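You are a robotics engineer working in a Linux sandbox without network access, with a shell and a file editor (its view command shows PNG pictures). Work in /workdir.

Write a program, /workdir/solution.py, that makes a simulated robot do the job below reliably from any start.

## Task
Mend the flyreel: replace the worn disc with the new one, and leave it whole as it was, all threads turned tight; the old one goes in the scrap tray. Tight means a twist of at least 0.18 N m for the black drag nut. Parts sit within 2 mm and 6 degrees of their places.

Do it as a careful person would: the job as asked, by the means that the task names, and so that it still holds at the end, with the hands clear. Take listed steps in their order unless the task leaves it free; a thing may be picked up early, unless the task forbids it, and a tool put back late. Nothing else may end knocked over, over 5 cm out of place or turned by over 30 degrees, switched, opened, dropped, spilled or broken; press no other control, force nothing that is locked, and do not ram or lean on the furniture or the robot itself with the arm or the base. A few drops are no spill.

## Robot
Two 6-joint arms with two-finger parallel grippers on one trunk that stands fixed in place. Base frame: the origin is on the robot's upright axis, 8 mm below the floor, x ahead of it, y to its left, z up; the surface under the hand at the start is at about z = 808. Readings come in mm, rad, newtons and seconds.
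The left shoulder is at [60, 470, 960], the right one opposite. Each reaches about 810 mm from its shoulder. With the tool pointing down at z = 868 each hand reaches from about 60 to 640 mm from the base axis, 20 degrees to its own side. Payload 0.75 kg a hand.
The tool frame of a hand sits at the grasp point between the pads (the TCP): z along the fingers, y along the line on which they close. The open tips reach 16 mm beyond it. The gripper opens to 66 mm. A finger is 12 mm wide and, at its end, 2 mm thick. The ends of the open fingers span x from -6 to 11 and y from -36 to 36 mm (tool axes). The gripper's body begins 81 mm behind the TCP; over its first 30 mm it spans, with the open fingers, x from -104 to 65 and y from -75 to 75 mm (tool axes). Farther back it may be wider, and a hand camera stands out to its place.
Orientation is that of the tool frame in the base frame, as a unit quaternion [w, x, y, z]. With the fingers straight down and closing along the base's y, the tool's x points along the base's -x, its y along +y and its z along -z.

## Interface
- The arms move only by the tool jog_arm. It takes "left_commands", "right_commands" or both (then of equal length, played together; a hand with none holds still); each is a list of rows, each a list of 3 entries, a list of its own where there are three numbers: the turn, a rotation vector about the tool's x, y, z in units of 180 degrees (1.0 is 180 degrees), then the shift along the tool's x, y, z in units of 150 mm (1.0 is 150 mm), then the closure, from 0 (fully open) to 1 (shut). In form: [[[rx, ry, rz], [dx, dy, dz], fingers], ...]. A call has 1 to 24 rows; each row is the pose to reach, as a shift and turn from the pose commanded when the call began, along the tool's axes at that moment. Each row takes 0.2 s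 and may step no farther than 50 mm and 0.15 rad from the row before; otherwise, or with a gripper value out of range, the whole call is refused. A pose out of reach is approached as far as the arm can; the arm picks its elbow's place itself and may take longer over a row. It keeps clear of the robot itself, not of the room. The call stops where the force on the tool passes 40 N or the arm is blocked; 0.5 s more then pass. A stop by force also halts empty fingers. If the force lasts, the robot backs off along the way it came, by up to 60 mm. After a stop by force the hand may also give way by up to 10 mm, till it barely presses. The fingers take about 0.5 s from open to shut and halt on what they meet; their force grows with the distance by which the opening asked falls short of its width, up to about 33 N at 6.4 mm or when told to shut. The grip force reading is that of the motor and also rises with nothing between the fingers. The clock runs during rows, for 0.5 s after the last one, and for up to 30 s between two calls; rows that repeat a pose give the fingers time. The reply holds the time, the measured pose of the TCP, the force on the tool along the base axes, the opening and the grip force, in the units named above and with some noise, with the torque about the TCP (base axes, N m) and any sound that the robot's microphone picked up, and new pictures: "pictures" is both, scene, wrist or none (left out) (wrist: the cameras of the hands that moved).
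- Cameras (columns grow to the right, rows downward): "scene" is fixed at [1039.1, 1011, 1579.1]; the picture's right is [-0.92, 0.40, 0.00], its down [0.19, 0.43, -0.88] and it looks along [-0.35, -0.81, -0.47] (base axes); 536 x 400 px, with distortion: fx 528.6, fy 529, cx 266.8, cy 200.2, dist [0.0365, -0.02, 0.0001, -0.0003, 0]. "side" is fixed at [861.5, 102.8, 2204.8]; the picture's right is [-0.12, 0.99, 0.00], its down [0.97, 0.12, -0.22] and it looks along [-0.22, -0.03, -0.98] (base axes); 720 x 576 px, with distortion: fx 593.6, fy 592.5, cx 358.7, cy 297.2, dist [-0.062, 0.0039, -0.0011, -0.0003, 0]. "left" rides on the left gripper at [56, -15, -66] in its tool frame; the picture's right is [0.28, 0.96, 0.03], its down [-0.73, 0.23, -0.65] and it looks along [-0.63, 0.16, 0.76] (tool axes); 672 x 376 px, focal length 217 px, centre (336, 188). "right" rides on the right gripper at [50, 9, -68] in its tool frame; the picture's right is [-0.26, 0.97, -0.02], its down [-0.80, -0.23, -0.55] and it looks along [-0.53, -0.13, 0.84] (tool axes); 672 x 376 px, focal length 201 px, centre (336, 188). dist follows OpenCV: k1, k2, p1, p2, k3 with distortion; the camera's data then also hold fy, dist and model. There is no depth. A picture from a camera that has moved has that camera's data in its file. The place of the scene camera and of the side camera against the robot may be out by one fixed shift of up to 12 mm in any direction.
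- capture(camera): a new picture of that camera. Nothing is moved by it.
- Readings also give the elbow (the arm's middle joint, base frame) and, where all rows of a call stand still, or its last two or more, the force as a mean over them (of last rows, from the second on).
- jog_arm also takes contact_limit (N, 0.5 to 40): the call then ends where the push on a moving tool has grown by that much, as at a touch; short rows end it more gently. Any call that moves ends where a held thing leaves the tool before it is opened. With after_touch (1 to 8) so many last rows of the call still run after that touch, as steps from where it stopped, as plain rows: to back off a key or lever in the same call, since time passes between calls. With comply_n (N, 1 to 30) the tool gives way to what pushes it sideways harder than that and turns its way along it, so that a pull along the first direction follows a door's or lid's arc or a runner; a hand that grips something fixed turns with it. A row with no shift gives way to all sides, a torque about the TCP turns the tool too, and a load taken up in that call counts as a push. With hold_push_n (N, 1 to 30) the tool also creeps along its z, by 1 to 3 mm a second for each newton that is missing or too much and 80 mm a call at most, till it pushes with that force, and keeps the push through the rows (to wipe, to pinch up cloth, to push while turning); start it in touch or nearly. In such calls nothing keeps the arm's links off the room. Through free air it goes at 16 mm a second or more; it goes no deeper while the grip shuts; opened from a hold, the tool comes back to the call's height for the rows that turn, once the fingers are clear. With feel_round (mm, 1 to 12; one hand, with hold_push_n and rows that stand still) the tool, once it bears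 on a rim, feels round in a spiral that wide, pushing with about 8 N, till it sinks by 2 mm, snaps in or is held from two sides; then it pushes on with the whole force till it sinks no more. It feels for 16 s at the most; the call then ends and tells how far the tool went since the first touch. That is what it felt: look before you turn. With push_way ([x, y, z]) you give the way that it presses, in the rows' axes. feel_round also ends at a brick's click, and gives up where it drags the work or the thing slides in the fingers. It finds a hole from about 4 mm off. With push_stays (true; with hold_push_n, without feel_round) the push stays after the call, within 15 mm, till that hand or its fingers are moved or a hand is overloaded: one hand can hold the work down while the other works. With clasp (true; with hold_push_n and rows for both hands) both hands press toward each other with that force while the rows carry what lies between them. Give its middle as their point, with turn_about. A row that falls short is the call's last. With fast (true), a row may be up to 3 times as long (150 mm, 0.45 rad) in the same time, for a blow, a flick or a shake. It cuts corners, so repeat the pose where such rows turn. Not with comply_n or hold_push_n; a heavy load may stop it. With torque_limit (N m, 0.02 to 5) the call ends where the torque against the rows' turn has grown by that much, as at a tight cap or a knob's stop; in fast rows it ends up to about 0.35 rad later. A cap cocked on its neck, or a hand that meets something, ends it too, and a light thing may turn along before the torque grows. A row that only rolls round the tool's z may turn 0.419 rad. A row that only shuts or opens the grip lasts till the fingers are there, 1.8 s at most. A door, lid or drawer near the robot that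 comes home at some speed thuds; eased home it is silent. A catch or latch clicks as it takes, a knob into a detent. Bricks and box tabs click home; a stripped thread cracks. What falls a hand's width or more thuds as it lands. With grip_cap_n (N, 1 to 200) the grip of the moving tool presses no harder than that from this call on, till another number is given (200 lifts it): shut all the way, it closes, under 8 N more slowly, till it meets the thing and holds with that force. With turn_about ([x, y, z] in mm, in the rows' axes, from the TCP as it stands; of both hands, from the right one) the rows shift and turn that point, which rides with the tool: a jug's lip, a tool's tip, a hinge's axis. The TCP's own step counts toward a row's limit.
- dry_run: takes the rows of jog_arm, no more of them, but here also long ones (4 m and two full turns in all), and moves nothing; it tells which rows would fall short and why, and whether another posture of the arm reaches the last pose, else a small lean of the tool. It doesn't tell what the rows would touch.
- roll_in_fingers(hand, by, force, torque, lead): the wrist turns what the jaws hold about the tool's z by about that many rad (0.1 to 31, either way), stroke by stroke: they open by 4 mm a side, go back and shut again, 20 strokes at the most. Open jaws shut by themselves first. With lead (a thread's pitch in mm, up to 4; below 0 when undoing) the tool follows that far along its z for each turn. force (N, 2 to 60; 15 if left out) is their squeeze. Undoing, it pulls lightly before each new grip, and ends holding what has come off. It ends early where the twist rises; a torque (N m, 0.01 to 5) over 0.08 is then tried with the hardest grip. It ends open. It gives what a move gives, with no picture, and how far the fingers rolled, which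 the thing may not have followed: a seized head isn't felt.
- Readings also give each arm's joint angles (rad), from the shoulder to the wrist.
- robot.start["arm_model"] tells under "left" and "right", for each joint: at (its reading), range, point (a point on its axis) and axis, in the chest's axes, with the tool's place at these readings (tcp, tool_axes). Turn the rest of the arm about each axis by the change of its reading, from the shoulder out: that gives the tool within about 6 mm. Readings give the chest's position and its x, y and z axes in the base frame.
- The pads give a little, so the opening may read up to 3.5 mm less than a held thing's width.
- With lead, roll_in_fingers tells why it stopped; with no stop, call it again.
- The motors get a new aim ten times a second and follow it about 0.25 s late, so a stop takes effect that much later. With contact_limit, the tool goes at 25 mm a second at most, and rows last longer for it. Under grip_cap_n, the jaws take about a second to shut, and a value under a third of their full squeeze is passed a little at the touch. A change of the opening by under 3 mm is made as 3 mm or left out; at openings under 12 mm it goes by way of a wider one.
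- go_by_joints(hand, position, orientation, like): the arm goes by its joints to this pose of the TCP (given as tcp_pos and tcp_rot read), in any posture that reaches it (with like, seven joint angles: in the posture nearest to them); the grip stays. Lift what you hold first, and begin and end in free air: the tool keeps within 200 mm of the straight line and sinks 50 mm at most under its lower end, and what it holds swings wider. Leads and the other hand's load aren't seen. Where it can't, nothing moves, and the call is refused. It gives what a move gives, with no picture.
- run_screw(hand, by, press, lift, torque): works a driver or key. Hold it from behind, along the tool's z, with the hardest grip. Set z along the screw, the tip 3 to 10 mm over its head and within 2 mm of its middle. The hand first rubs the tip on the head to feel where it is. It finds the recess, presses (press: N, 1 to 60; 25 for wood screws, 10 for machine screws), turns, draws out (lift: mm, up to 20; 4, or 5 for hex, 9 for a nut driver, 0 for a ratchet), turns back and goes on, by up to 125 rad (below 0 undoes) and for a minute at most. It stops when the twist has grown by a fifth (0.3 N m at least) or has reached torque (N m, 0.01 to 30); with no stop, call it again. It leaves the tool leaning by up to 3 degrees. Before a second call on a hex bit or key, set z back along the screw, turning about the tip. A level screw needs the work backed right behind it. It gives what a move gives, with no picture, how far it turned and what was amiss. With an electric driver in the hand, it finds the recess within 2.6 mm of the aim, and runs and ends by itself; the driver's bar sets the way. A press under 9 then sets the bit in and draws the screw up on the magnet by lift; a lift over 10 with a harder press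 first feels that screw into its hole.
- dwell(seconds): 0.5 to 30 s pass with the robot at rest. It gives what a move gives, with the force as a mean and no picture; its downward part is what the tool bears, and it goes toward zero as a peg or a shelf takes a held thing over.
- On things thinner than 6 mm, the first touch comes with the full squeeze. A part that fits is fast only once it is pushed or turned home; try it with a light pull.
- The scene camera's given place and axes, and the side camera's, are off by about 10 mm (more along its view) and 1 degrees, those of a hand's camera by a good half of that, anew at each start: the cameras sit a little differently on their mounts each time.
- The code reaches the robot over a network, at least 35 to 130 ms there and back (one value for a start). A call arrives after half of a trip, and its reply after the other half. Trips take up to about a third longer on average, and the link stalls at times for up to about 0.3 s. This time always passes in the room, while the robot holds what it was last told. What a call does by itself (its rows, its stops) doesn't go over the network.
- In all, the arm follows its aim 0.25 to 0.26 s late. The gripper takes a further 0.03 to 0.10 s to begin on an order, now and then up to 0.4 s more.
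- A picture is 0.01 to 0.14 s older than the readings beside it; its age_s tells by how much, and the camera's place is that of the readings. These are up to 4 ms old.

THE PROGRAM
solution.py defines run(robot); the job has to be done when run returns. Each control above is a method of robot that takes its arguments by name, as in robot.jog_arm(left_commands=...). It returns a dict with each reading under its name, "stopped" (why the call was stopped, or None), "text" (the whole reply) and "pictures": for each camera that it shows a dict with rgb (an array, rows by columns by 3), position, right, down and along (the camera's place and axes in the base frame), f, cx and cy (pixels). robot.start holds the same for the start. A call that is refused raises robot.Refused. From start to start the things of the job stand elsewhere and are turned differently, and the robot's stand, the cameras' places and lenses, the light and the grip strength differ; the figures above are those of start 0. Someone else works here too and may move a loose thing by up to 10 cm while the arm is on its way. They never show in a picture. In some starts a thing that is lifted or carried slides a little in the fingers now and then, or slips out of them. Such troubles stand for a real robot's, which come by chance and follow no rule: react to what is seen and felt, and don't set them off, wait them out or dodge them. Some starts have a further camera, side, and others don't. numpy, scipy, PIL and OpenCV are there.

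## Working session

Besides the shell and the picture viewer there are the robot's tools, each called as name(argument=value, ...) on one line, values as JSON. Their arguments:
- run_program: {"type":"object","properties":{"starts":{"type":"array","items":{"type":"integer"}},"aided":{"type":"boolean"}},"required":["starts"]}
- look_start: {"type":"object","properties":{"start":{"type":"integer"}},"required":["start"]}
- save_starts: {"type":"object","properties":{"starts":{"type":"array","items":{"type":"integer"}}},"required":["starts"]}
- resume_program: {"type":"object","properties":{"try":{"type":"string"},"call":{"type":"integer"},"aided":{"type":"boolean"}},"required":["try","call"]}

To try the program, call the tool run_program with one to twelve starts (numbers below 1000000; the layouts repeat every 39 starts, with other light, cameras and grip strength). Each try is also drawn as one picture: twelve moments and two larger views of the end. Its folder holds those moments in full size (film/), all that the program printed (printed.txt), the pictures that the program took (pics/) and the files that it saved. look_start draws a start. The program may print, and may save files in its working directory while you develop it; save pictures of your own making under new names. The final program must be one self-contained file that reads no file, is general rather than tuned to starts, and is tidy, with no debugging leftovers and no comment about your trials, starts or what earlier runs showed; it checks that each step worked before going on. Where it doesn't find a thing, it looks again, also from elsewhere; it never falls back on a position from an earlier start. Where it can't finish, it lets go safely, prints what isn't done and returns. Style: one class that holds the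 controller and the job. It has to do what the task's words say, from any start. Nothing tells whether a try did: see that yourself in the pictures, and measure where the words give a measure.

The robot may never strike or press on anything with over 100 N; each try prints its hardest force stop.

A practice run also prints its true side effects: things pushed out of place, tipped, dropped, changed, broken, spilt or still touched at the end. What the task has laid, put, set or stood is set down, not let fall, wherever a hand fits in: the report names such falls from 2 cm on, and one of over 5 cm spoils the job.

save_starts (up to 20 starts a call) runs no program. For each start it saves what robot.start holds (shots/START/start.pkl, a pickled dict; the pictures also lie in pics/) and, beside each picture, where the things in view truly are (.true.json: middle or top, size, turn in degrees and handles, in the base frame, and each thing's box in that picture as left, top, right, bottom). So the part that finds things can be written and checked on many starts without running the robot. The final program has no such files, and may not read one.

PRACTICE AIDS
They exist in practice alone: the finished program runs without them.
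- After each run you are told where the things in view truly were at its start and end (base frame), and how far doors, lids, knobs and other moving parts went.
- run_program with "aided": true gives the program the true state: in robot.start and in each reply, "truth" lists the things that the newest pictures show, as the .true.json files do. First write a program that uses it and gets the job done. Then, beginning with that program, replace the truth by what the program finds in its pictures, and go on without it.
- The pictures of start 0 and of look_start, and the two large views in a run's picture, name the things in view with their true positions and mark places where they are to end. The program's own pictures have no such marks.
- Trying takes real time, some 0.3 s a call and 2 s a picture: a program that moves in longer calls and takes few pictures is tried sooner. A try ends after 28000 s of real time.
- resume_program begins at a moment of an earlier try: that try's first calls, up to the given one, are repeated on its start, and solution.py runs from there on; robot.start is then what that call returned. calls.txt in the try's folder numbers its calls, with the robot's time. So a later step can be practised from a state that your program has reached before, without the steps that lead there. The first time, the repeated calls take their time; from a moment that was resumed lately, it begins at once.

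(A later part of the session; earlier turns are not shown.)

```bash
cd /workdir; python3 -c "
import pickle,json,glob,os
for s in range(39):
    th={}
    for f in glob.glob(f'shots/{s}/pics/*.true.json'):
        for t in json.load(open(f))['things']:
            if 'centre' in t: th[t['name']]=t
    d=pickle.load(open(f'shots/{s}/start.pkl','rb'))
    print(s, d['left_tcp_pos'],d['right_tcp_pos'],list(d['pictures']), d['pictures']['scene']['position'], d['pictures']['side']['position'])
    for n in ['new disc','worn disc','gold fly spool','black drag nut','fly reel frame','scrap tray']:
        if n in th: t=th[n]; print('   ',n,t['centre'],t['size'],t['yaw'],t['tilt'],t['foot_top_z'])
    print('    others',[(n,t['centre']) for n,t in th.items() if n not in ['new disc','worn disc','gold fly spool','black drag nut','fly reel frame','scrap tray']])
"; python3 -c "import cv2,scipy,numpy;print(cv2.__version__,scipy.__version__,numpy.__version__)"; python3 -c "import matplotlib"; python3 -c "import torch"; python3 -c "import mujoco"; which gcc
```

```text
0 [326.7, 133.0, 1025.2] [327.5, -129.8, 1025.9] ['scene', 'right', 'left', 'side'] [1039.1 1011.  1579.1] [ 861.5  102.8 2204.8]
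    new disc [408.0, -153.0, 817.0] [64.0, 64.0, 16.0] -52.0 0 [808.0, 825.0]
    gold fly spool [427.0, 38.0, 846.0] [91.0, 91.0, 46.0] -2.0 0 [823.0, 869.0]
    black drag nut [427.0, 38.0, 872.0] [27.0, 27.0, 18.0] -47.0 0 [863.0, 881.0]
    fly reel frame [434.0, 38.0, 843.0] [113.0, 98.0, 57.0] 178.0 0 [814.0, 871.0]
    scrap tray [395.0, 160.0, 820.0] [96.0, 119.0, 24.0] -93.0 0 [808.0, 832.0]
    others [('pliers', [576.0, 136.0, 816.0]), ('sponge', [611.0, -90.0, 825.0]), ('reel clicker button', [693.0, -19.0, 1028.0]), ('marker pen', [552.0, -389.0, 818.0]), ('driver battery', [679.0, -337.0, 839.0])]
1 [336.9, 248.0, 1101.2] [346.4, -62.9, 1018.3] ['scene', 'right', 'left', 'side'] [ 426.3  859.1 1474.8] [ 763.2 -177.7 2233.6]
    new disc [355.0, -112.0, 810.0] [63.0, 63.0, 16.0] -166.0 0 [802.0, 818.0]
    gold fly spool [417.0, 81.0, 839.0] [89.0, 89.0, 45.0] 3.0 0 [817.0, 862.0]
    black drag nut [417.0, 81.0, 863.0] [26.0, 26.0, 18.0] -177.0 0 [855.0, 872.0]
    fly reel frame [424.0, 82.0, 836.0] [110.0, 96.0, 56.0] -177.0 0 [808.0, 864.0]
    scrap tray [415.0, 206.0, 814.0] [98.0, 122.0, 23.0] -93.0 0 [802.0, 825.0]
    others [('sponge', [613.0, -19.0, 821.0]), ('reel clicker button', [687.0, 49.0, 1022.0]), ('pliers', [573.0, 181.0, 810.0]), ('marker pen', [542.0, -340.0, 811.0])]
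2 [333.1, 252.1, 1080.0] [272.0, -95.7, 1065.7] ['scene', 'right', 'left', 'side'] [1251.2  387.4 1556.1] [ 942.8  -64.1 2188.4]
    new disc [497.0, -141.0, 804.0] [66.0, 66.0, 17.0] 103.0 0 [795.0, 812.0]
    gold fly spool [476.0, 91.0, 834.0] [94.0, 94.0, 48.0] 2.0 0 [810.0, 858.0]
    black drag nut [476.0, 91.0, 861.0] [27.0, 27.0, 19.0] -28.0 0 [852.0, 870.0]
    fly reel frame [483.0, 91.0, 831.0] [116.0, 101.0, 58.0] -178.0 0 [801.0, 860.0]
    scrap tray [432.0, 230.0, 807.0] [96.0, 124.0, 23.0] -75.0 0 [795.0, 819.0]
    others [('pliers', [622.0, 211.0, 803.0]), ('marker pen', [583.0, -285.0, 805.0])]
3 [346.2, 63.1, 1009.1] [352.5, -223.9, 1074.7] ['scene', 'right', 'left', 'side'] [ 953.1  572.1 1461.5] [ 812.8 -129.  1827.1]
    new disc [393.0, -224.0, 801.0] [68.0, 68.0, 17.0] -91.0 0 [793.0, 809.0]
    gold fly spool [399.0, -71.0, 832.0] [95.0, 95.0, 49.0] -2.0 0 [808.0, 856.0]
    black drag nut [399.0, -71.0, 859.0] [28.0, 28.0, 19.0] 82.0 0 [850.0, 869.0]
    fly reel frame [407.0, -71.0, 828.0] [118.0, 103.0, 60.0] 178.0 0 [799.0, 858.0]
    scrap tray [416.0, 88.0, 804.0] [93.0, 120.0, 23.0] -96.0 0 [793.0, 816.0]
    others [('pliers', [584.0, 33.0, 801.0]), ('reel clicker button', [667.0, -126.0, 1012.0]), ('sponge', [573.0, -201.0, 809.0]), ('marker pen', [480.0, -470.0, 802.0]), ('reel spool', [764.0, -129.0, 970.0]), ('star reel clamp', [758.0, -38.0, 900.0]), ('big game fishing reel', [781.0, -129.0, 969.0]), ('wing reel clamp', [753.0, -213.0, 892.0])]
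4 [325.3, 137.6, 1021.8] [323.7, -139.9, 1022.3] ['scene', 'right', 'left', 'side'] [ 735.7 -531.2 1698.8] [ 627.8  302.8 1833.3]
    new disc [442.0, -160.0, 813.0] [66.0, 66.0, 17.0] 136.0 0 [804.0, 821.0]
    gold fly spool [389.0, -11.0, 843.0] [94.0, 94.0, 48.0] 1.0 0 [819.0, 867.0]
    black drag nut [389.0, -11.0, 871.0] [27.0, 27.0, 19.0] -96.0 0 [861.0, 880.0]
    fly reel frame [396.0, -11.0, 840.0] [116.0, 101.0, 58.0] -179.0 0 [810.0, 869.0]
    scrap tray [352.0, 136.0, 816.0] [99.0, 123.0, 23.0] -100.0 0 [804.0, 827.0]
    others [('pliers', [542.0, 103.0, 813.0]), ('sponge', [568.0, -152.0, 821.0]), ('reel clicker button', [658.0, -56.0, 1024.0]), ('marker pen', [490.0, -408.0, 814.0]), ('wing reel clamp', [748.0, -140.0, 904.0]), ('reel spool', [755.0, -55.0, 981.0]), ('big game fishing reel', [772.0, -55.0, 981.0]), ('star reel clamp', [746.0, 35.0, 912.0])]
5 [347.4, 57.6, 1008.5] [296.1, -193.3, 1096.8] ['scene', 'right', 'left', 'side'] [ 906.2  368.4 1702.7] [ 647.6   55.7 2240.3]
    new disc [338.0, -295.0, 800.0] [66.0, 66.0, 16.0] -115.0 0 [792.0, 808.0]
    gold fly spool [404.0, -47.0, 830.0] [93.0, 93.0, 47.0] 4.0 0 [807.0, 854.0]
    black drag nut [404.0, -47.0, 857.0] [27.0, 27.0, 18.0] 72.0 0 [848.0, 866.0]
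    fly reel frame [411.0, -47.0, 827.0] [115.0, 100.0, 58.0] -176.0 0 [798.0, 856.0]
    scrap tray [390.0, 108.0, 803.0] [97.0, 122.0, 23.0] -84.0 0 [792.0, 815.0]
    others [('pliers', [578.0, 57.0, 799.0]), ('reel clicker button', [675.0, -77.0, 1011.0]), ('sponge', [598.0, -94.0, 809.0]), ('star reel clamp', [758.0, 19.0, 900.0]), ('reel spool', [773.0, -70.0, 969.0]), ('big game fishing reel', [789.0, -69.0, 968.0])]
6 [344.4, 74.8, 1012.0] [414.2, -291.0, 1036.6] ['scene', 'right', 'left', 'side'] [1106.6  275.3 1568.5] [ 680.  -211.3 1834.4]
    new disc [405.0, -241.0, 804.0] [65.0, 65.0, 16.0] -80.0 0 [796.0, 812.0]
    gold fly spool [400.0, -94.0, 834.0] [92.0, 92.0, 47.0] -1.0 0 [810.0, 857.0]
    black drag nut [400.0, -94.0, 860.0] [27.0, 27.0, 18.0] -62.0 0 [851.0, 869.0]
    fly reel frame [407.0, -94.0, 830.0] [114.0, 99.0, 57.0] 179.0 0 [802.0, 859.0]
    scrap tray [442.0, 55.0, 807.0] [93.0, 120.0, 23.0] -114.0 0 [796.0, 819.0]
    others [('marker pen', [534.0, -412.0, 805.0]), ('sponge', [586.0, -223.0, 812.0]), ('reel clicker button', [668.0, -145.0, 1015.0]), ('pliers', [566.0, -20.0, 803.0]), ('driver battery', [662.0, -464.0, 827.0]), ('wing reel clamp', [756.0, -231.0, 896.0]), ('drive motor', [788.0, -337.0, 1004.0]), ('reel spool', [765.0, -147.0, 973.0]), ('big game fishing reel', [782.0, -147.0, 972.0]), ('power switch', [576.0, -637.0, 886.0])]
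7 [310.1, 168.9, 1087.7] [274.8, -87.0, 1080.3] ['scene', 'right', 'left', 'side'] [ 733.   613.6 1675.2] [ 796.9  -11.1 1883.3]
    new disc [299.0, -143.0, 802.0] [67.0, 67.0, 17.0] -64.0 0 [794.0, 811.0]
    gold fly spool [396.0, 21.0, 833.0] [94.0, 94.0, 48.0] -3.0 0 [809.0, 857.0]
    black drag nut [396.0, 21.0, 859.0] [27.0, 27.0, 19.0] 72.0 0 [850.0, 868.0]
    fly reel frame [403.0, 21.0, 829.0] [117.0, 102.0, 59.0] 177.0 0 [800.0, 859.0]
    scrap tray [418.0, 183.0, 805.0] [94.0, 120.0, 23.0] -95.0 0 [794.0, 817.0]
    others [('pliers', [583.0, 139.0, 801.0]), ('reel clicker button', [662.0, -41.0, 1014.0]), ('marker pen', [497.0, -308.0, 803.0]), ('sponge', [607.0, -101.0, 810.0])]
8 [285.0, 45.6, 1044.5] [378.2, -318.1, 1060.3] ['scene', 'right', 'left', 'side'] [ 974.7  816.1 1671.5] [ 819.8 -384.9 1819.8]
    new disc [390.0, -308.0, 800.0] [67.0, 67.0, 17.0] -130.0 0 [791.0, 808.0]
    gold fly spool [447.0, -121.0, 830.0] [95.0, 95.0, 49.0] -6.0 0 [806.0, 855.0]
    black drag nut [447.0, -121.0, 856.0] [28.0, 28.0, 19.0] 174.0 0 [847.0, 866.0]
    fly reel frame [455.0, -122.0, 827.0] [118.0, 103.0, 59.0] 174.0 0 [797.0, 857.0]
    scrap tray [458.0, 31.0, 803.0] [96.0, 119.0, 23.0] -88.0 0 [791.0, 814.0]
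    others [('reel clicker button', [709.0, -198.0, 1011.0]), ('marker pen', [500.0, -548.0, 800.0]), ('sponge', [640.0, -247.0, 808.0]), ('pliers', [601.0, -35.0, 798.0]), ('driver battery', [673.0, -514.0, 822.0]), ('drive motor', [810.0, -400.0, 999.0]), ('wing reel clamp', [789.0, -292.0, 891.0]), ('power switch', [571.0, -678.0, 882.0])]
9 [348.3, 230.9, 1056.7] [339.2, -94.1, 1009.7] ['scene', 'right', 'left', 'side'] [ 988.9  609.8 1973.1] [ 691.5   71.8 2190.8]
    new disc [426.0, -134.0, 801.0] [68.0, 68.0, 17.0] -173.0 0 [792.0, 809.0]
    gold fly spool [377.0, 38.0, 832.0] [96.0, 96.0, 49.0] 3.0 0 [807.0, 856.0]
    black drag nut [377.0, 38.0, 859.0] [28.0, 28.0, 19.0] 177.0 0 [849.0, 868.0]
    fly reel frame [385.0, 38.0, 828.0] [119.0, 104.0, 60.0] -177.0 0 [798.0, 858.0]
    scrap tray [384.0, 206.0, 804.0] [97.0, 120.0, 23.0] -86.0 0 [792.0, 815.0]
    others [('sponge', [556.0, -93.0, 809.0]), ('reel clicker button', [648.0, 4.0, 1012.0]), ('marker pen', [473.0, -318.0, 801.0]), ('pliers', [560.0, 114.0, 800.0]), ('wing reel clamp', [741.0, -76.0, 892.0]), ('reel spool', [745.0, 9.0, 969.0]), ('big game fishing reel', [762.0, 10.0, 968.0]), ('star reel clamp', [732.0, 99.0, 900.0]), ('driver battery', [662.0, -314.0, 823.0]), ('black clamp disc', [793.0, 202.0, 1004.0])]
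10 [323.5, 142.4, 1024.9] [338.1, -97.1, 1024.0] ['scene', 'right', 'left', 'side'] [ 837.9 -700.1 1448.1] [ 737.1  373.1 2164. ]
    new disc [482.0, -197.0, 816.0] [67.0, 67.0, 17.0] -100.0 0 [807.0, 824.0]
    gold fly spool [419.0, 50.0, 846.0] [95.0, 95.0, 48.0] 4.0 0 [822.0, 870.0]
    black drag nut [419.0, 50.0, 873.0] [28.0, 28.0, 19.0] -177.0 0 [863.0, 882.0]
    fly reel frame [426.0, 50.0, 843.0] [117.0, 103.0, 59.0] -176.0 0 [813.0, 872.0]
    scrap tray [457.0, 203.0, 819.0] [97.0, 117.0, 23.0] -95.0 0 [807.0, 830.0]
    others [('pliers', [585.0, 140.0, 815.0]), ('sponge', [612.0, -50.0, 823.0]), ('reel clicker button', [690.0, 19.0, 1027.0]), ('marker pen', [551.0, -356.0, 816.0])]
11 [322.9, 142.9, 1041.4] [263.4, -118.8, 1092.1] ['scene', 'right', 'left', 'side'] [ 874.   993.1 1710.1] [ 831.1 -103.3 2217.3]
    new disc [395.0, -181.0, 805.0] [67.0, 67.0, 17.0] 76.0 0 [797.0, 813.0]
    gold fly spool [430.0, -19.0, 835.0] [94.0, 94.0, 48.0] 5.0 0 [811.0, 859.0]
    black drag nut [430.0, -19.0, 861.0] [27.0, 27.0, 19.0] -28.0 0 [852.0, 870.0]
    fly reel frame [437.0, -18.0, 832.0] [117.0, 102.0, 59.0] -175.0 0 [803.0, 861.0]
    scrap tray [368.0, 126.0, 808.0] [92.0, 124.0, 24.0] -58.0 0 [797.0, 820.0]
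    others [('pliers', [590.0, 125.0, 804.0]), ('reel clicker button', [701.0, -45.0, 1016.0]), ('sponge', [617.0, -66.0, 815.0])]
12 [331.2, 120.9, 1017.7] [348.5, -228.4, 1019.2] ['scene', 'right', 'left', 'side'] [ 906.4 -995.9 1770.5] [ 845.   115.1 1832.9]
    new disc [402.0, -220.0, 809.0] [64.0, 64.0, 16.0] -119.0 0 [801.0, 817.0]
    gold fly spool [435.0, -42.0, 839.0] [90.0, 90.0, 46.0] -7.0 0 [816.0, 862.0]
    black drag nut [435.0, -42.0, 863.0] [26.0, 26.0, 18.0] -41.0 0 [854.0, 872.0]
    fly reel frame [442.0, -43.0, 835.0] [111.0, 97.0, 56.0] 173.0 0 [807.0, 863.0]
    scrap tray [424.0, 95.0, 813.0] [95.0, 118.0, 23.0] -95.0 0 [801.0, 825.0]
    others [('marker pen', [490.0, -425.0, 810.0]), ('pliers', [611.0, 75.0, 809.0]), ('sponge', [631.0, -141.0, 818.0]), ('reel clicker button', [704.0, -108.0, 1021.0]), ('driver battery', [682.0, -426.0, 832.0])]
13 [340.6, 88.6, 1016.0] [333.6, -251.9, 1085.2] ['scene', 'right', 'left', 'side'] [ 719.7  554.8 1558.2] [ 767.7 -283.5 1822.8]
    new disc [511.0, -207.0, 808.0] [66.0, 66.0, 17.0] -14.0 0 [800.0, 816.0]
    gold fly spool [466.0, -89.0, 838.0] [94.0, 94.0, 48.0] -6.0 0 [814.0, 862.0]
    black drag nut [466.0, -89.0, 864.0] [27.0, 27.0, 19.0] 37.0 0 [855.0, 873.0]
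    fly reel frame [473.0, -90.0, 835.0] [116.0, 101.0, 59.0] 174.0 0 [805.0, 864.0]
    scrap tray [507.0, 70.0, 811.0] [99.0, 118.0, 23.0] -99.0 0 [800.0, 823.0]
    others [('pliers', [656.0, 29.0, 807.0]), ('marker pen', [556.0, -452.0, 809.0]), ('sponge', [638.0, -215.0, 816.0]), ('reel clicker button', [728.0, -166.0, 1019.0])]
14 [337.8, 101.0, 1025.9] [318.2, -152.3, 1026.9] ['scene', 'right', 'left', 'side'] [ 802.3 -713.7 1523.6] [ 702.8  -45.2 1897.4]
    new disc [379.0, -188.0, 817.0] [63.0, 63.0, 16.0] 168.0 0 [810.0, 825.0]
    gold fly spool [427.0, -11.0, 847.0] [89.0, 89.0, 45.0] 10.0 0 [824.0, 869.0]
    black drag nut [427.0, -11.0, 871.0] [26.0, 26.0, 18.0] -11.0 0 [862.0, 880.0]
    fly reel frame [434.0, -10.0, 843.0] [110.0, 96.0, 55.0] -170.0 0 [816.0, 871.0]
    scrap tray [396.0, 120.0, 821.0] [94.0, 118.0, 23.0] -73.0 0 [810.0, 833.0]
    others [('pliers', [562.0, 134.0, 817.0]), ('sponge', [636.0, -103.0, 826.0]), ('marker pen', [556.0, -362.0, 819.0]), ('reel clicker button', [704.0, -28.0, 1029.0])]
15 [334.6, 111.0, 1019.5] [405.0, -239.6, 1020.6] ['scene', 'right', 'left', 'side'] [1042.5  392.5 1603.4] [ 665.9  -81.6 1871.5]
    new disc [411.0, -184.0, 811.0] [65.0, 65.0, 16.0] -1.0 0 [803.0, 819.0]
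    gold fly spool [394.0, -39.0, 841.0] [91.0, 91.0, 47.0] 0.0 0 [818.0, 864.0]
    black drag nut [394.0, -39.0, 867.0] [27.0, 27.0, 18.0] -3.0 0 [858.0, 876.0]
    fly reel frame [401.0, -39.0, 838.0] [113.0, 99.0, 57.0] 180.0 0 [809.0, 866.0]
    scrap tray [387.0, 87.0, 815.0] [98.0, 124.0, 23.0] -93.0 0 [803.0, 826.0]
    others [('sponge', [598.0, -164.0, 819.0]), ('pliers', [540.0, 84.0, 811.0]), ('reel clicker button', [663.0, -86.0, 1023.0]), ('marker pen', [498.0, -467.0, 812.0]), ('driver battery', [661.0, -405.0, 834.0]), ('wing reel clamp', [752.0, -171.0, 903.0]), ('drive motor', [785.0, -277.0, 1011.0]), ('reel spool', [760.0, -86.0, 980.0]), ('big game fishing reel', [777.0, -86.0, 979.0]), ('power switch', [577.0, -579.0, 894.0])]
16 [321.9, 267.5, 1126.8] [288.0, -4.8, 1059.4] ['scene', 'right', 'left', 'side'] [ 735.1 -957.  1591.4] [ 723.4   52.4 1872.5]
    new disc [387.0, -39.0, 800.0] [64.0, 64.0, 16.0] 88.0 0 [792.0, 808.0]
    gold fly spool [399.0, 117.0, 829.0] [90.0, 90.0, 46.0] 5.0 0 [806.0, 852.0]
    black drag nut [398.0, 117.0, 853.0] [26.0, 26.0, 18.0] -175.0 0 [844.0, 862.0]
    fly reel frame [405.0, 118.0, 826.0] [111.0, 97.0, 56.0] -175.0 0 [798.0, 854.0]
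    scrap tray [411.0, 275.0, 803.0] [95.0, 118.0, 22.0] -81.0 0 [792.0, 814.0]
    others [('reel clicker button', [667.0, 95.0, 1011.0]), ('marker pen', [506.0, -220.0, 801.0]), ('sponge', [606.0, 9.0, 808.0]), ('pliers', [567.0, 207.0, 800.0])]
17 [288.0, 16.0, 1068.5] [302.6, -326.0, 1110.4] ['scene', 'right', 'left', 'side'] [ 657.1 -930.4 1959. ] [ 643.1 -165.8 1893. ]
    new disc [513.0, -303.0, 808.0] [68.0, 68.0, 17.0] -118.0 0 [799.0, 816.0]
    gold fly spool [435.0, -91.0, 839.0] [96.0, 96.0, 49.0] -5.0 0 [814.0, 863.0]
    black drag nut [435.0, -91.0, 865.0] [28.0, 28.0, 19.0] 126.0 0 [856.0, 875.0]
    fly reel frame [442.0, -91.0, 835.0] [119.0, 104.0, 60.0] 175.0 0 [805.0, 865.0]
    scrap tray [351.0, -199.0, 811.0] [93.0, 122.0, 24.0] 80.0 0 [799.0, 823.0]
    others [('marker pen', [476.0, -491.0, 808.0]), ('pliers', [606.0, -27.0, 807.0]), ('reel clicker button', [699.0, -160.0, 1019.0])]
18 [310.7, 168.5, 1110.5] [273.4, -91.4, 1081.3] ['scene', 'right', 'left', 'side'] [ 991.3  369.  1707.4] [ 666.6   99.6 2236.2]
    new disc [447.0, -158.0, 809.0] [66.0, 66.0, 17.0] 83.0 0 [800.0, 817.0]
    gold fly spool [404.0, 15.0, 839.0] [93.0, 93.0, 48.0] 6.0 0 [815.0, 863.0]
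    black drag nut [404.0, 15.0, 866.0] [27.0, 27.0, 18.0] -141.0 0 [857.0, 876.0]
    fly reel frame [412.0, 16.0, 836.0] [116.0, 101.0, 58.0] -174.0 0 [806.0, 865.0]
    scrap tray [351.0, 139.0, 812.0] [95.0, 116.0, 24.0] -93.0 0 [800.0, 824.0]
    others [('pliers', [546.0, 114.0, 808.0]), ('reel clicker button', [677.0, -2.0, 1020.0]), ('sponge', [590.0, -40.0, 817.0])]
19 [310.4, 169.5, 1089.4] [330.0, -124.7, 1011.2] ['scene', 'right', 'left', 'side'] [ 755.6 -634.8 1576.1] [ 862.2 -372.7 2144.1]
< truncated lines 135-136 >
... 92.0, 47.0] 5.0 0 [808.0, 856.0]
    black drag nut [410.0, 41.0, 857.0] [27.0, 27.0, 18.0] -175.0 0 [848.0, 866.0]
    fly reel frame [418.0, 41.0, 829.0] [115.0, 100.0, 58.0] -175.0 0 [800.0, 858.0]
    scrap tray [371.0, 177.0, 805.0] [99.0, 122.0, 23.0] -68.0 0 [794.0, 816.0]
    others [('marker pen', [550.0, -287.0, 803.0]), ('sponge', [614.0, -20.0, 810.0]), ('pliers', [559.0, 173.0, 802.0]), ('reel clicker button', [682.0, 16.0, 1013.0])]
20 [285.7, 41.3, 1045.8] [435.6, -375.9, 1049.3] ['scene', 'right', 'left', 'side'] [ 675.7  688.6 1927.3] [ 880.3 -439.6 2165.6]
    new disc [335.0, -260.0, 814.0] [66.0, 66.0, 17.0] -79.0 0 [805.0, 822.0]
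    gold fly spool [405.0, -105.0, 844.0] [93.0, 93.0, 48.0] -3.0 0 [820.0, 868.0]
    black drag nut [405.0, -105.0, 869.0] [27.0, 27.0, 18.0] 177.0 0 [860.0, 878.0]
    fly reel frame [412.0, -105.0, 841.0] [116.0, 101.0, 58.0] 177.0 0 [811.0, 870.0]
    scrap tray [455.0, 59.0, 817.0] [94.0, 118.0, 24.0] -96.0 0 [805.0, 829.0]
    others [('marker pen', [478.0, -508.0, 815.0]), ('reel clicker button', [672.0, -165.0, 1025.0]), ('sponge', [598.0, -217.0, 822.0]), ('driver battery', [655.0, -483.0, 836.0]), ('power switch', [564.0, -653.0, 896.0]), ('drive motor', [785.0, -360.0, 1013.0]), ('pliers', [586.0, 5.0, 813.0]), ('wing reel clamp', [757.0, -253.0, 905.0]), ('take-up switch', [562.0, -713.0, 896.0]), ('driver trigger', [755.0, -479.0, 836.0])]
21 [347.0, 58.6, 1022.6] [301.3, -184.9, 1094.6] ['scene', 'right', 'left', 'side'] [ 926.2  603.4 1512.9] [ 810.6 -146.9 1861.9]
    new disc [461.0, -212.0, 815.0] [67.0, 67.0, 17.0] -147.0 0 [806.0, 823.0]
    gold fly spool [405.0, -68.0, 845.0] [95.0, 95.0, 48.0] 2.0 0 [821.0, 869.0]
    black drag nut [405.0, -68.0, 871.0] [28.0, 28.0, 19.0] -178.0 0 [862.0, 880.0]
    fly reel frame [412.0, -67.0, 842.0] [118.0, 103.0, 59.0] -178.0 0 [812.0, 871.0]
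    scrap tray [388.0, 99.0, 818.0] [93.0, 119.0, 24.0] -93.0 0 [806.0, 830.0]
    others [('pliers', [566.0, 13.0, 814.0]), ('reel clicker button', [675.0, -108.0, 1026.0]), ('sponge', [594.0, -168.0, 822.0]), ('star reel clamp', [761.0, -15.0, 914.0]), ('marker pen', [532.0, -449.0, 815.0])]
22 [348.8, 229.3, 1061.8] [346.4, -61.2, 1013.2] ['scene', 'right', 'left', 'side'] [ 903.8  775.  1967.1] [ 815.6   57.8 1835.6]
    new disc [438.0, -55.0, 805.0] [67.0, 67.0, 17.0] 59.0 0 [797.0, 813.0]
    gold fly spool [389.0, 98.0, 836.0] [95.0, 95.0, 48.0] 3.0 0 [811.0, 860.0]
    black drag nut [389.0, 98.0, 861.0] [28.0, 28.0, 19.0] -177.0 0 [852.0, 871.0]
    fly reel frame [396.0, 99.0, 832.0] [118.0, 103.0, 59.0] -177.0 0 [803.0, 862.0]
    scrap tray [326.0, 224.0, 808.0] [97.0, 125.0, 23.0] -87.0 0 [797.0, 820.0]
    others [('pliers', [545.0, 240.0, 804.0]), ('sponge', [602.0, 12.0, 813.0]), ('reel clicker button', [660.0, 67.0, 1016.0]), ('marker pen', [528.0, -284.0, 806.0]), ('driver battery', [678.0, -251.0, 828.0]), ('wing reel clamp', [754.0, -12.0, 896.0]), ('star reel clamp', [744.0, 163.0, 904.0]), ('reel spool', [757.0, 73.0, 974.0]), ('big game fishing reel', [774.0, 74.0, 973.0])]
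23 [320.9, 147.6, 1014.9] [359.1, -210.4, 1014.8] ['scene', 'right', 'left', 'side'] [  528.7 -1093.9  1702.4] [ 849.4 -340.5 2189.2]
    new disc [330.0, -214.0, 806.0] [67.0, 67.0, 17.0] -31.0 0 [797.0, 814.0]
    gold fly spool [402.0, -8.0, 837.0] [95.0, 95.0, 49.0] -3.0 0 [812.0, 861.0]
    black drag nut [402.0, -8.0, 863.0] [28.0, 28.0, 19.0] -136.0 0 [854.0, 873.0]
    fly reel frame [409.0, -8.0, 833.0] [118.0, 103.0, 60.0] 177.0 0 [803.0, 863.0]
    scrap tray [378.0, 136.0, 809.0] [96.0, 116.0, 23.0] -49.0 0 [797.0, 820.0]
    others [('marker pen', [496.0, -352.0, 806.0]), ('sponge', [568.0, -127.0, 814.0]), ('pliers', [554.0, 74.0, 805.0]), ('reel clicker button', [668.0, -67.0, 1017.0]), ('driver battery', [652.0, -385.0, 828.0]), ('wing reel clamp', [753.0, -156.0, 897.0]), ('power switch', [561.0, -555.0, 888.0]), ('drive motor', [782.0, -263.0, 1005.0]), ('reel spool', [765.0, -72.0, 974.0]), ('big game fishing reel', [782.0, -72.0, 973.0])]
24 [371.3, 190.8, 1018.8] [372.3, -187.8, 1017.6] ['scene', 'right', 'left', 'side'] [1211.3  134.9 1638.4] [ 929.8  367.6 2137.9]
    new disc [436.0, -179.0, 809.0] [65.0, 65.0, 16.0] 41.0 0 [801.0, 817.0]
    gold fly spool [429.0, 11.0, 839.0] [92.0, 92.0, 47.0] 7.0 0 [816.0, 863.0]
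    black drag nut [429.0, 11.0, 865.0] [27.0, 27.0, 18.0] -116.0 0 [856.0, 874.0]
    fly reel frame [436.0, 12.0, 836.0] [114.0, 100.0, 58.0] -173.0 0 [807.0, 865.0]
    scrap tray [402.0, 146.0, 813.0] [96.0, 125.0, 24.0] -82.0 0 [801.0, 825.0]
    others [('pliers', [563.0, 124.0, 809.0]), ('sponge', [641.0, -78.0, 817.0]), ('marker pen', [579.0, -405.0, 810.0]), ('reel clicker button', [701.0, -3.0, 1020.0]), ('driver battery', [738.0, -320.0, 832.0]), ('star reel clamp', [779.0, 97.0, 909.0])]
25 [345.1, 235.9, 1092.1] [331.1, -119.0, 1033.8] ['scene', 'right', 'left', 'side'] [ 910.9 -563.8 1519.7] [ 815.7  220.5 1830.6]
    new disc [411.0, -97.0, 803.0] [66.0, 66.0, 16.0] -60.0 0 [795.0, 812.0]
    gold fly spool [377.0, 46.0, 833.0] [93.0, 93.0, 47.0] 1.0 0 [810.0, 857.0]
    black drag nut [377.0, 46.0, 860.0] [27.0, 27.0, 18.0] 34.0 0 [851.0, 869.0]
    fly reel frame [384.0, 47.0, 830.0] [115.0, 100.0, 58.0] -179.0 0 [801.0, 859.0]
    scrap tray [296.0, 213.0, 807.0] [98.0, 117.0, 23.0] -92.0 0 [795.0, 818.0]
    others [('sponge', [571.0, -76.0, 812.0]), ('reel clicker button', [647.0, 3.0, 1015.0]), ('marker pen', [464.0, -332.0, 804.0]), ('pliers', [560.0, 139.0, 802.0]), ('driver battery', [649.0, -315.0, 826.0]), ('wing reel clamp', [737.0, -80.0, 895.0]), ('reel spool', [744.0, 5.0, 972.0]), ('big game fishing reel', [760.0, 5.0, 971.0]), ('drive motor', [772.0, -185.0, 1003.0])]
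26 [304.1, 180.7, 1094.0] [270.5, -102.1, 1075.3] ['scene', 'right', 'left', 'side'] [ 911.3  473.9 1641.9] [ 738.8 -150.5 1816.4]
    new disc [410.0, -132.0, 805.0] [63.0, 63.0, 16.0] -154.0 0 [797.0, 813.0]
    gold fly spool [385.0, 18.0, 834.0] [89.0, 89.0, 45.0] -4.0 0 [812.0, 857.0]
    black drag nut [385.0, 18.0, 859.0] [26.0, 26.0, 18.0] 54.0 0 [850.0, 868.0]
    fly reel frame [391.0, 17.0, 831.0] [110.0, 96.0, 55.0] 176.0 0 [803.0, 859.0]
    scrap tray [424.0, 177.0, 809.0] [100.0, 123.0, 23.0] -94.0 0 [797.0, 820.0]
    others [('pliers', [557.0, 120.0, 806.0]), ('reel clicker button', [650.0, -36.0, 1017.0]), ('sponge', [595.0, -121.0, 814.0]), ('marker pen', [476.0, -347.0, 807.0])]
27 [259.9, 127.3, 1076.5] [270.7, -98.4, 1096.7] ['scene', 'right', 'left', 'side'] [ 280.5  676.4 1501.8] [ 880.4   91.  1838.6]
    new disc [476.0, -89.0, 815.0] [67.0, 67.0, 17.0] 95.0 0 [807.0, 823.0]
    gold fly spool [459.0, 58.0, 846.0] [95.0, 95.0, 48.0] -2.0 0 [822.0, 870.0]
    black drag nut [459.0, 58.0, 873.0] [28.0, 28.0, 19.0] -152.0 0 [864.0, 883.0]
    fly reel frame [467.0, 58.0, 842.0] [118.0, 103.0, 59.0] 178.0 0 [813.0, 872.0]
    scrap tray [504.0, 204.0, 818.0] [94.0, 119.0, 23.0] -81.0 0 [807.0, 830.0]
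    others [('pliers', [619.0, 134.0, 814.0])]
28 [351.5, 12.9, 1014.5] [281.4, -214.9, 1138.7] ['scene', 'right', 'left', 'side'] [ 858.   336.1 1715.1] [ 881.1 -463.6 2193.1]
    new disc [338.0, -314.0, 807.0] [64.0, 64.0, 16.0] 131.0 0 [799.0, 815.0]
    gold fly spool [430.0, -138.0, 836.0] [91.0, 91.0, 46.0] -4.0 0 [813.0, 860.0]
    black drag nut [430.0, -138.0, 861.0] [26.0, 26.0, 18.0] 176.0 0 [852.0, 870.0]
    fly reel frame [437.0, -138.0, 833.0] [112.0, 98.0, 57.0] 176.0 0 [805.0, 861.0]
    scrap tray [365.0, -9.0, 810.0] [93.0, 117.0, 22.0] -79.0 0 [799.0, 821.0]
    others [('pliers', [594.0, -64.0, 806.0]), ('sponge', [598.0, -227.0, 815.0]), ('reel clicker button', [694.0, -205.0, 1018.0])]
29 [351.6, 225.6, 1050.8] [334.8, -109.6, 1026.8] ['scene', 'right', 'left', 'side'] [ 870.6 -769.6 1831.2] [ 977.8  305.8 2134.5]
    new disc [456.0, -101.0, 818.0] [68.0, 68.0, 17.0] 75.0 0 [809.0, 826.0]
    gold fly spool [410.0, 78.0, 849.0] [96.0, 96.0, 49.0] 5.0 0 [824.0, 873.0]
    black drag nut [410.0, 78.0, 876.0] [28.0, 28.0, 19.0] 117.0 0 [867.0, 886.0]
    fly reel frame [417.0, 78.0, 845.0] [119.0, 104.0, 60.0] -175.0 0 [815.0, 875.0]
    scrap tray [435.0, 230.0, 821.0] [98.0, 122.0, 22.0] -84.0 0 [809.0, 832.0]
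    others [('pliers', [578.0, 200.0, 817.0]), ('marker pen', [576.0, -234.0, 818.0]), ('sponge', [629.0, -29.0, 826.0]), ('reel clicker button', [682.0, 56.0, 1029.0]), ('star reel clamp', [762.0, 154.0, 917.0]), ('driver battery', [710.0, -261.0, 840.0])]
30 [278.3, 75.5, 1046.6] [313.2, -162.3, 1083.8] ['scene', 'right', 'left', 'side'] [ 796.3 -541.1 1681.7] [ 710.4  248.9 1835.4]
    new disc [398.0, -188.0, 811.0] [67.0, 67.0, 17.0] -7.0 0 [803.0, 819.0]
    gold fly spool [414.0, -11.0, 842.0] [94.0, 94.0, 48.0] 3.0 0 [818.0, 866.0]
    black drag nut [414.0, -11.0, 868.0] [27.0, 27.0, 19.0] 51.0 0 [858.0, 877.0]
    fly reel frame [422.0, -11.0, 838.0] [117.0, 102.0, 59.0] -177.0 0 [809.0, 868.0]
    scrap tray [410.0, 128.0, 814.0] [97.0, 123.0, 23.0] -88.0 0 [803.0, 826.0]
    others [('pliers', [570.0, 114.0, 811.0]), ('reel clicker button', [685.0, -43.0, 1022.0]), ('sponge', [600.0, -80.0, 819.0]), ('marker pen', [581.0, -347.0, 812.0])]
31 [333.1, 114.5, 1016.4] [327.8, -127.1, 1016.4] ['scene', 'right', 'left', 'side'] [ 984.  1014.4 1618.5] [ 909.7 -349.8 2132.8]
    new disc [445.0, -155.0, 807.0] [63.0, 63.0, 16.0] -1.0 0 [800.0, 815.0]
    gold fly spool [415.0, 18.0, 837.0] [89.0, 89.0, 45.0] 3.0 0 [814.0, 859.0]
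    black drag nut [415.0, 18.0, 862.0] [26.0, 26.0, 18.0] -74.0 0 [853.0, 871.0]
    fly reel frame [422.0, 18.0, 833.0] [110.0, 96.0, 56.0] -177.0 0 [806.0, 861.0]
    scrap tray [372.0, 145.0, 811.0] [94.0, 124.0, 23.0] -73.0 0 [800.0, 823.0]
    others [('pliers', [574.0, 88.0, 807.0]), ('sponge', [624.0, -80.0, 816.0]), ('reel clicker button', [685.0, -17.0, 1019.0]), ('marker pen', [570.0, -381.0, 809.0])]
32 [343.4, 77.4, 1011.9] [339.7, -243.5, 1084.7] ['scene', 'right', 'left', 'side'] [ 764.2  716.  1433.1] [ 891.2   44.2 2197. ]
    new disc [420.0, -217.0, 803.0] [65.0, 65.0, 16.0] 72.0 0 [795.0, 811.0]
    gold fly spool [411.0, -57.0, 833.0] [92.0, 92.0, 47.0] 4.0 0 [810.0, 857.0]
    black drag nut [411.0, -57.0, 859.0] [27.0, 27.0, 18.0] 104.0 0 [850.0, 868.0]
    fly reel frame [418.0, -56.0, 830.0] [115.0, 100.0, 58.0] -176.0 0 [801.0, 859.0]
    scrap tray [371.0, 72.0, 807.0] [96.0, 125.0, 23.0] -81.0 0 [795.0, 818.0]
    others [('pliers', [590.0, 32.0, 802.0]), ('marker pen', [525.0, -398.0, 804.0]), ('reel clicker button', [682.0, -85.0, 1015.0]), ('sponge', [616.0, -132.0, 811.0]), ('star reel clamp', [765.0, 12.0, 903.0])]
33 [262.0, 122.5, 1077.5] [320.7, -146.8, 1057.7] ['scene', 'right', 'left', 'side'] [ 648.6 -648.1 1632.8] [ 975.8 -210.2 2158.2]
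    new disc [460.0, -171.0, 815.0] [63.0, 63.0, 16.0] 166.0 0 [807.0, 822.0]
    gold fly spool [410.0, 8.0, 844.0] [89.0, 89.0, 45.0] -8.0 0 [821.0, 866.0]
    black drag nut [410.0, 8.0, 868.0] [26.0, 26.0, 18.0] 172.0 0 [859.0, 876.0]
    fly reel frame [417.0, 7.0, 840.0] [110.0, 96.0, 55.0] 172.0 0 [813.0, 868.0]
    scrap tray [358.0, 130.0, 819.0] [95.0, 118.0, 24.0] -102.0 0 [807.0, 830.0]
    others [('marker pen', [473.0, -351.0, 816.0]), ('sponge', [592.0, -110.0, 823.0]), ('reel clicker button', [674.0, -65.0, 1026.0]), ('pliers', [595.0, 112.0, 814.0])]
34 [330.9, 123.0, 1049.3] [301.9, -183.2, 1117.1] ['scene', 'right', 'left', 'side'] [ 897.8 -674.6 1497.7] [ 708.6  321.9 2173.1]
    new disc [460.0, -195.0, 815.0] [64.0, 64.0, 16.0] -48.0 0 [806.0, 823.0]
    gold fly spool [424.0, -26.0, 844.0] [91.0, 91.0, 46.0] 6.0 0 [821.0, 868.0]
    black drag nut [424.0, -26.0, 870.0] [27.0, 27.0, 18.0] 177.0 0 [861.0, 879.0]
    fly reel frame [431.0, -25.0, 841.0] [113.0, 99.0, 57.0] -174.0 0 [812.0, 869.0]
    scrap tray [427.0, 127.0, 818.0] [93.0, 121.0, 24.0] -76.0 0 [806.0, 830.0]
    others [('pliers', [556.0, 117.0, 815.0]), ('sponge', [589.0, -72.0, 823.0]), ('reel clicker button', [696.0, -43.0, 1026.0])]
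35 [332.9, 116.0, 1011.7] [309.8, -169.8, 1105.3] ['scene', 'right', 'left', 'side'] [ 717.4 -908.8 1899.2] [ 773.7 -143.3 1883.5]
    new disc [464.0, -199.0, 803.0] [67.0, 67.0, 17.0] -118.0 0 [795.0, 811.0]
    gold fly spool [432.0, -32.0, 833.0] [94.0, 94.0, 48.0] 7.0 0 [809.0, 857.0]
    black drag nut [432.0, -32.0, 860.0] [27.0, 27.0, 19.0] -153.0 0 [851.0, 869.0]
    fly reel frame [440.0, -31.0, 830.0] [117.0, 102.0, 59.0] -173.0 0 [801.0, 859.0]
    scrap tray [351.0, 102.0, 806.0] [98.0, 124.0, 23.0] -86.0 0 [795.0, 818.0]
    others [('pliers', [593.0, 92.0, 802.0]), ('reel clicker button', [705.0, -49.0, 1014.0]), ('sponge', [623.0, -144.0, 811.0])]
36 [307.0, 176.4, 1110.1] [283.8, -48.3, 1063.5] ['scene', 'right', 'left', 'side'] [ 819.3 -523.1 1614.7] [1078.5   -3.2 2147.4]
    new disc [533.0, -119.0, 813.0] [63.0, 63.0, 16.0] 39.0 0 [805.0, 820.0]
    gold fly spool [482.0, 111.0, 842.0] [89.0, 89.0, 46.0] 3.0 0 [819.0, 865.0]
    black drag nut [482.0, 111.0, 866.0] [26.0, 26.0, 18.0] -30.0 0 [857.0, 875.0]
    fly reel frame [489.0, 112.0, 838.0] [111.0, 97.0, 56.0] -177.0 0 [811.0, 866.0]
    scrap tray [523.0, 255.0, 816.0] [100.0, 118.0, 24.0] -92.0 0 [805.0, 828.0]
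    others [('pliers', [624.0, 207.0, 812.0])]
37 [326.3, 134.8, 1025.1] [264.4, -115.6, 1094.9] ['scene', 'right', 'left', 'side'] [ 911.7  774.4 1914.3] [ 795.3 -164.9 1851.7]
    new disc [353.0, -179.0, 816.0] [66.0, 66.0, 16.0] -114.0 0 [807.0, 824.0]
    gold fly spool [391.0, -1.0, 846.0] [93.0, 93.0, 47.0] 4.0 0 [822.0, 869.0]
    black drag nut [391.0, -1.0, 871.0] [27.0, 27.0, 18.0] -176.0 0 [862.0, 880.0]
    fly reel frame [398.0, 0.0, 842.0] [115.0, 100.0, 58.0] -176.0 0 [813.0, 871.0]
    scrap tray [417.0, 140.0, 819.0] [93.0, 118.0, 24.0] -71.0 0 [807.0, 831.0]
    others [('pliers', [535.0, 91.0, 815.0]), ('reel clicker button', [662.0, -30.0, 1027.0]), ('star reel clamp', [745.0, 65.0, 915.0]), ('sponge', [615.0, -121.0, 824.0])]
38 [338.4, 99.0, 1026.3] [322.5, -143.1, 1027.2] ['scene', 'right', 'left', 'side'] [ 989.7  380.  1712.8] [ 556.2 -191.7 1909.9]
    new disc [341.0, -192.0, 818.0] [65.0, 65.0, 16.0] -169.0 0 [810.0, 826.0]
    gold fly spool [417.0, -10.0, 848.0] [92.0, 92.0, 47.0] -5.0 0 [824.0, 871.0]
    black drag nut [417.0, -10.0, 874.0] [27.0, 27.0, 18.0] 50.0 0 [865.0, 883.0]
    fly reel frame [424.0, -11.0, 844.0] [114.0, 99.0, 57.0] 175.0 0 [816.0, 873.0]
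    scrap tray [374.0, 155.0, 821.0] [99.0, 122.0, 22.0] -93.0 0 [810.0, 832.0]
    others [('pliers', [584.0, 93.0, 817.0]), ('marker pen', [481.0, -362.0, 819.0]), ('sponge', [614.0, -80.0, 826.0]), ('reel clicker button', [680.0, -80.0, 1029.0])]
4.12.0 1.16.1 2.3.5Traceback (most recent call last):
  File "<string>", line 1, in <module>
    import matplotlib
ModuleNotFoundError: No module named 'matplotlib'
Traceback (most recent call last):
  File "<string>", line 1, in <module>
    import torch
ModuleNotFoundError: No module named 'torch'
which: no gcc in (/usr/local/sbin:/usr/local/bin:/usr/sbin:/usr/bin:/sbin:/bin)
```

```bash
cd /workdir; mkdir -p dev v; cat > dev/common.py <<'E'
import pickle,json,glob,os,numpy as np,cv2
def load(s):
    d=pickle.load(open(f'/workdir/shots/{s}/start.pkl','rb'))
    th={}
    for f in glob.glob(f'/workdir/shots/{s}/pics/*.true.json'):
        for t in json.load(open(f))['things']:
            if 'centre' in t: th[t['name']]=t
    return d,th
def proj(p,X):
    X=np.atleast_2d(np.array(X,float))-p['position']
    x=X@p['right']/(X@p['along']);y=X@p['down']/(X@p['along'])
    if 'dist' in p and p['dist'] is not None:
        k=p['dist'];r2=x*x+y*y;g=1+k[0]*r2+k[1]*r2*r2+k[4]*r2**3
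        x,y=x*g+2*k[2]*x*y+k[3]*(r2+2*x*x),y*g+k[2]*(r2+2*y*y)+2*k[3]*x*y
    return np.stack([p['cx']+p['f']*x,p['cy']+p.get('fy',p['f'])*y],1)
def sheet(ims,cols,name):
    h=max(i.shape[0] for i in ims);w=max(i.shape[1] for i in ims)
    rows=(len(ims)+cols-1)//cols
    S=np.zeros((rows*h,cols*w,3),np.uint8)
    for k,i in enumerate(ims):
        if i.ndim==2: i=np.dstack([i]*3)
        S[(k//cols)*h:(k//cols)*h+i.shape[0],(k%cols)*w:(k%cols)*w+i.shape[1]]=i
    cv2.imwrite(name,S[:,:,::-1])
def crop(im,c,r,z):
    M=np.array([[z,0,z*(r-c[0])],[0,z,z*(r-c[1])]],float)
    return cv2.warpAffine(im,M,(int(2*r*z),int(2*r*z)),flags=cv2.INTER_CUBIC)
E
cat > dev/a.py <<'E'
from common import *
ims=[]
for s in [3,4,6,14,15,25]:
    d,th=load(s)
    for c in ['scene','side']:
        p=d['pictures'][c]
        ims.append(crop(p['rgb'],proj(p,th['gold fly spool']['centre'])[0],55,3.5))
sheet(ims,4,'/workdir/v/a.png')
E
python3 dev/a.py
```

```text
(no output)
```

View /workdir/v/a.png

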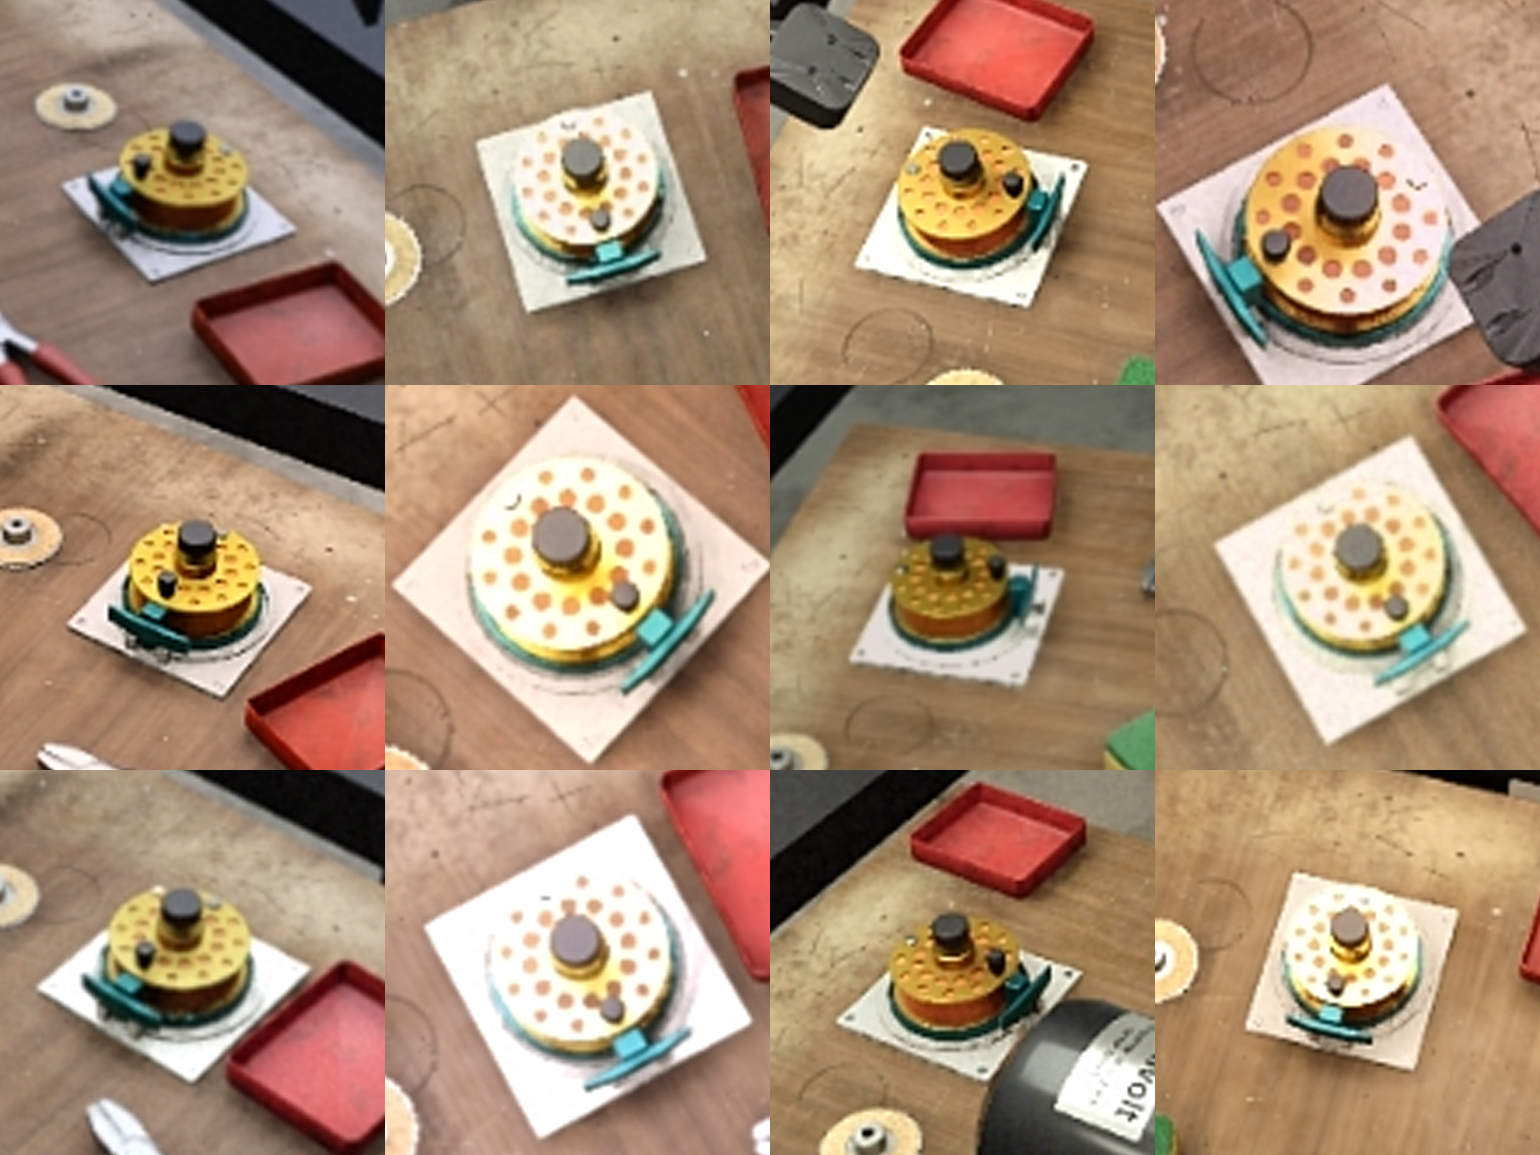

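```bash
cd /workdir; cat > dev/a.py <<'E'
from common import *
from scipy.spatial.transform import Rotation as Ro
ims=[]
for s in [1,2,3,5,8,17]:
    d,th=load(s)
    for c in ['left','right']:
        p=d['pictures'][c]
        ims.append(p['rgb'])
sheet(ims,3,'/workdir/v/a.png')
for s in range(0,39,3):
    d,th=load(s)
    for c in ['left','right']:
        p=d['pictures'][c];q=d[c+'_tcp_rot'];R=Ro.from_quat(q[1:]+q[:1]).as_matrix()
        print(s,c,np.round(R.T@(p['position']-d[c+'_tcp_pos'])),np.round(R.T@p['right'],2),np.round(R.T@p['along'],2),p['f'],p['rgb'].shape,p.get('dist'))
E
python3 dev/a.py
```

```text
0 left [ 55. -14. -66.] [0.28 0.96 0.02] [-0.63  0.17  0.76] 216.8 (376, 672, 3) None
0 right [ 50.   8. -67.] [-0.26  0.97 -0.02] [-0.54 -0.12  0.84] 201.2 (376, 672, 3) None
3 left [ 58.  -7. -67.] [ 0.32  0.95 -0.03] [-0.6   0.22  0.77] 203.1 (376, 672, 3) None
3 right [ 49.  19. -65.] [-0.33  0.94 -0.04] [-0.52 -0.14  0.84] 205.2 (376, 672, 3) None
6 left [ 45.  -8. -61.] [ 0.2   0.98 -0.09] [-0.61  0.19  0.77] 206.6 (376, 672, 3) None
6 right [ 46.   9. -61.] [-0.2   0.98  0.05] [-0.57 -0.16  0.81] 173.3 (376, 672, 3) None
9 left [ 48.  -8. -61.] [0.33 0.94 0.05] [-0.57  0.16  0.81] 192.6 (376, 672, 3) None
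9 right [ 45.  16. -61.] [-0.33  0.94 -0.02] [-0.6  -0.19  0.78] 193.8 (376, 672, 3) None
12 left [ 57.  -8. -64.] [ 0.18  0.98 -0.03] [-0.54  0.12  0.83] 213.2 (376, 672, 3) None
12 right [ 54.  12. -66.] [-0.32  0.95  0.01] [-0.62 -0.22  0.75] 174.2 (376, 672, 3) None
15 left [ 54.  -7. -65.] [ 0.3   0.95 -0.  ] [-0.6   0.19  0.78] 173.3 (376, 672, 3) None
15 right [ 50.  13. -66.] [-0.24  0.97 -0.07] [-0.61 -0.1   0.78] 216.7 (376, 672, 3) None
18 left [ 47.  -7. -65.] [ 0.19  0.98 -0.01] [-0.57  0.12  0.81] 208.0 (376, 672, 3) None
18 right [ 54.   8. -63.] [-0.26  0.96  0.07] [-0.56 -0.21  0.81] 201.2 (376, 672, 3) None
21 left [ 49. -17. -66.] [ 0.23  0.97 -0.09] [-0.54  0.2   0.82] 209.7 (376, 672, 3) None
21 right [ 48.   7. -63.] [-0.25  0.97 -0.  ] [-0.53 -0.14  0.83] 207.6 (376, 672, 3) None
24 left [ 53. -15. -67.] [0.24 0.97 0.03] [-0.61  0.13  0.78] 179.9 (376, 672, 3) None
24 right [ 45.  11. -62.] [-0.19  0.98  0.05] [-0.56 -0.15  0.82] 189.8 (376, 672, 3) None
27 left [ 49. -18. -63.] [ 0.28  0.96 -0.04] [-0.52  0.18  0.84] 190.9 (376, 672, 3) None
27 right [ 51.  17. -60.] [-0.27  0.96  0.05] [-0.56 -0.2   0.8 ] 206.9 (376, 672, 3) None
30 left [ 45. -17. -65.] [ 0.28  0.96 -0.04] [-0.55  0.2   0.81] 183.3 (376, 672, 3) None
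30 right [ 51.  13. -59.] [-0.24  0.97  0.04] [-0.52 -0.16  0.84] 218.0 (376, 672, 3) None
33 left [ 54. -21. -66.] [0.3  0.95 0.09] [-0.62  0.12  0.78] 214.1 (376, 672, 3) None
33 right [ 47.  13. -63.] [-0.18  0.98  0.05] [-0.64 -0.16  0.75] 190.7 (376, 672, 3) None
36 left [ 43. -17. -61.] [ 0.28  0.96 -0.07] [-0.52  0.21  0.83] 191.0 (376, 672, 3) None
36 right [ 49.  10. -63.] [-0.25  0.97  0.05] [-0.56 -0.19  0.81] 179.7 (376, 672, 3) None
```

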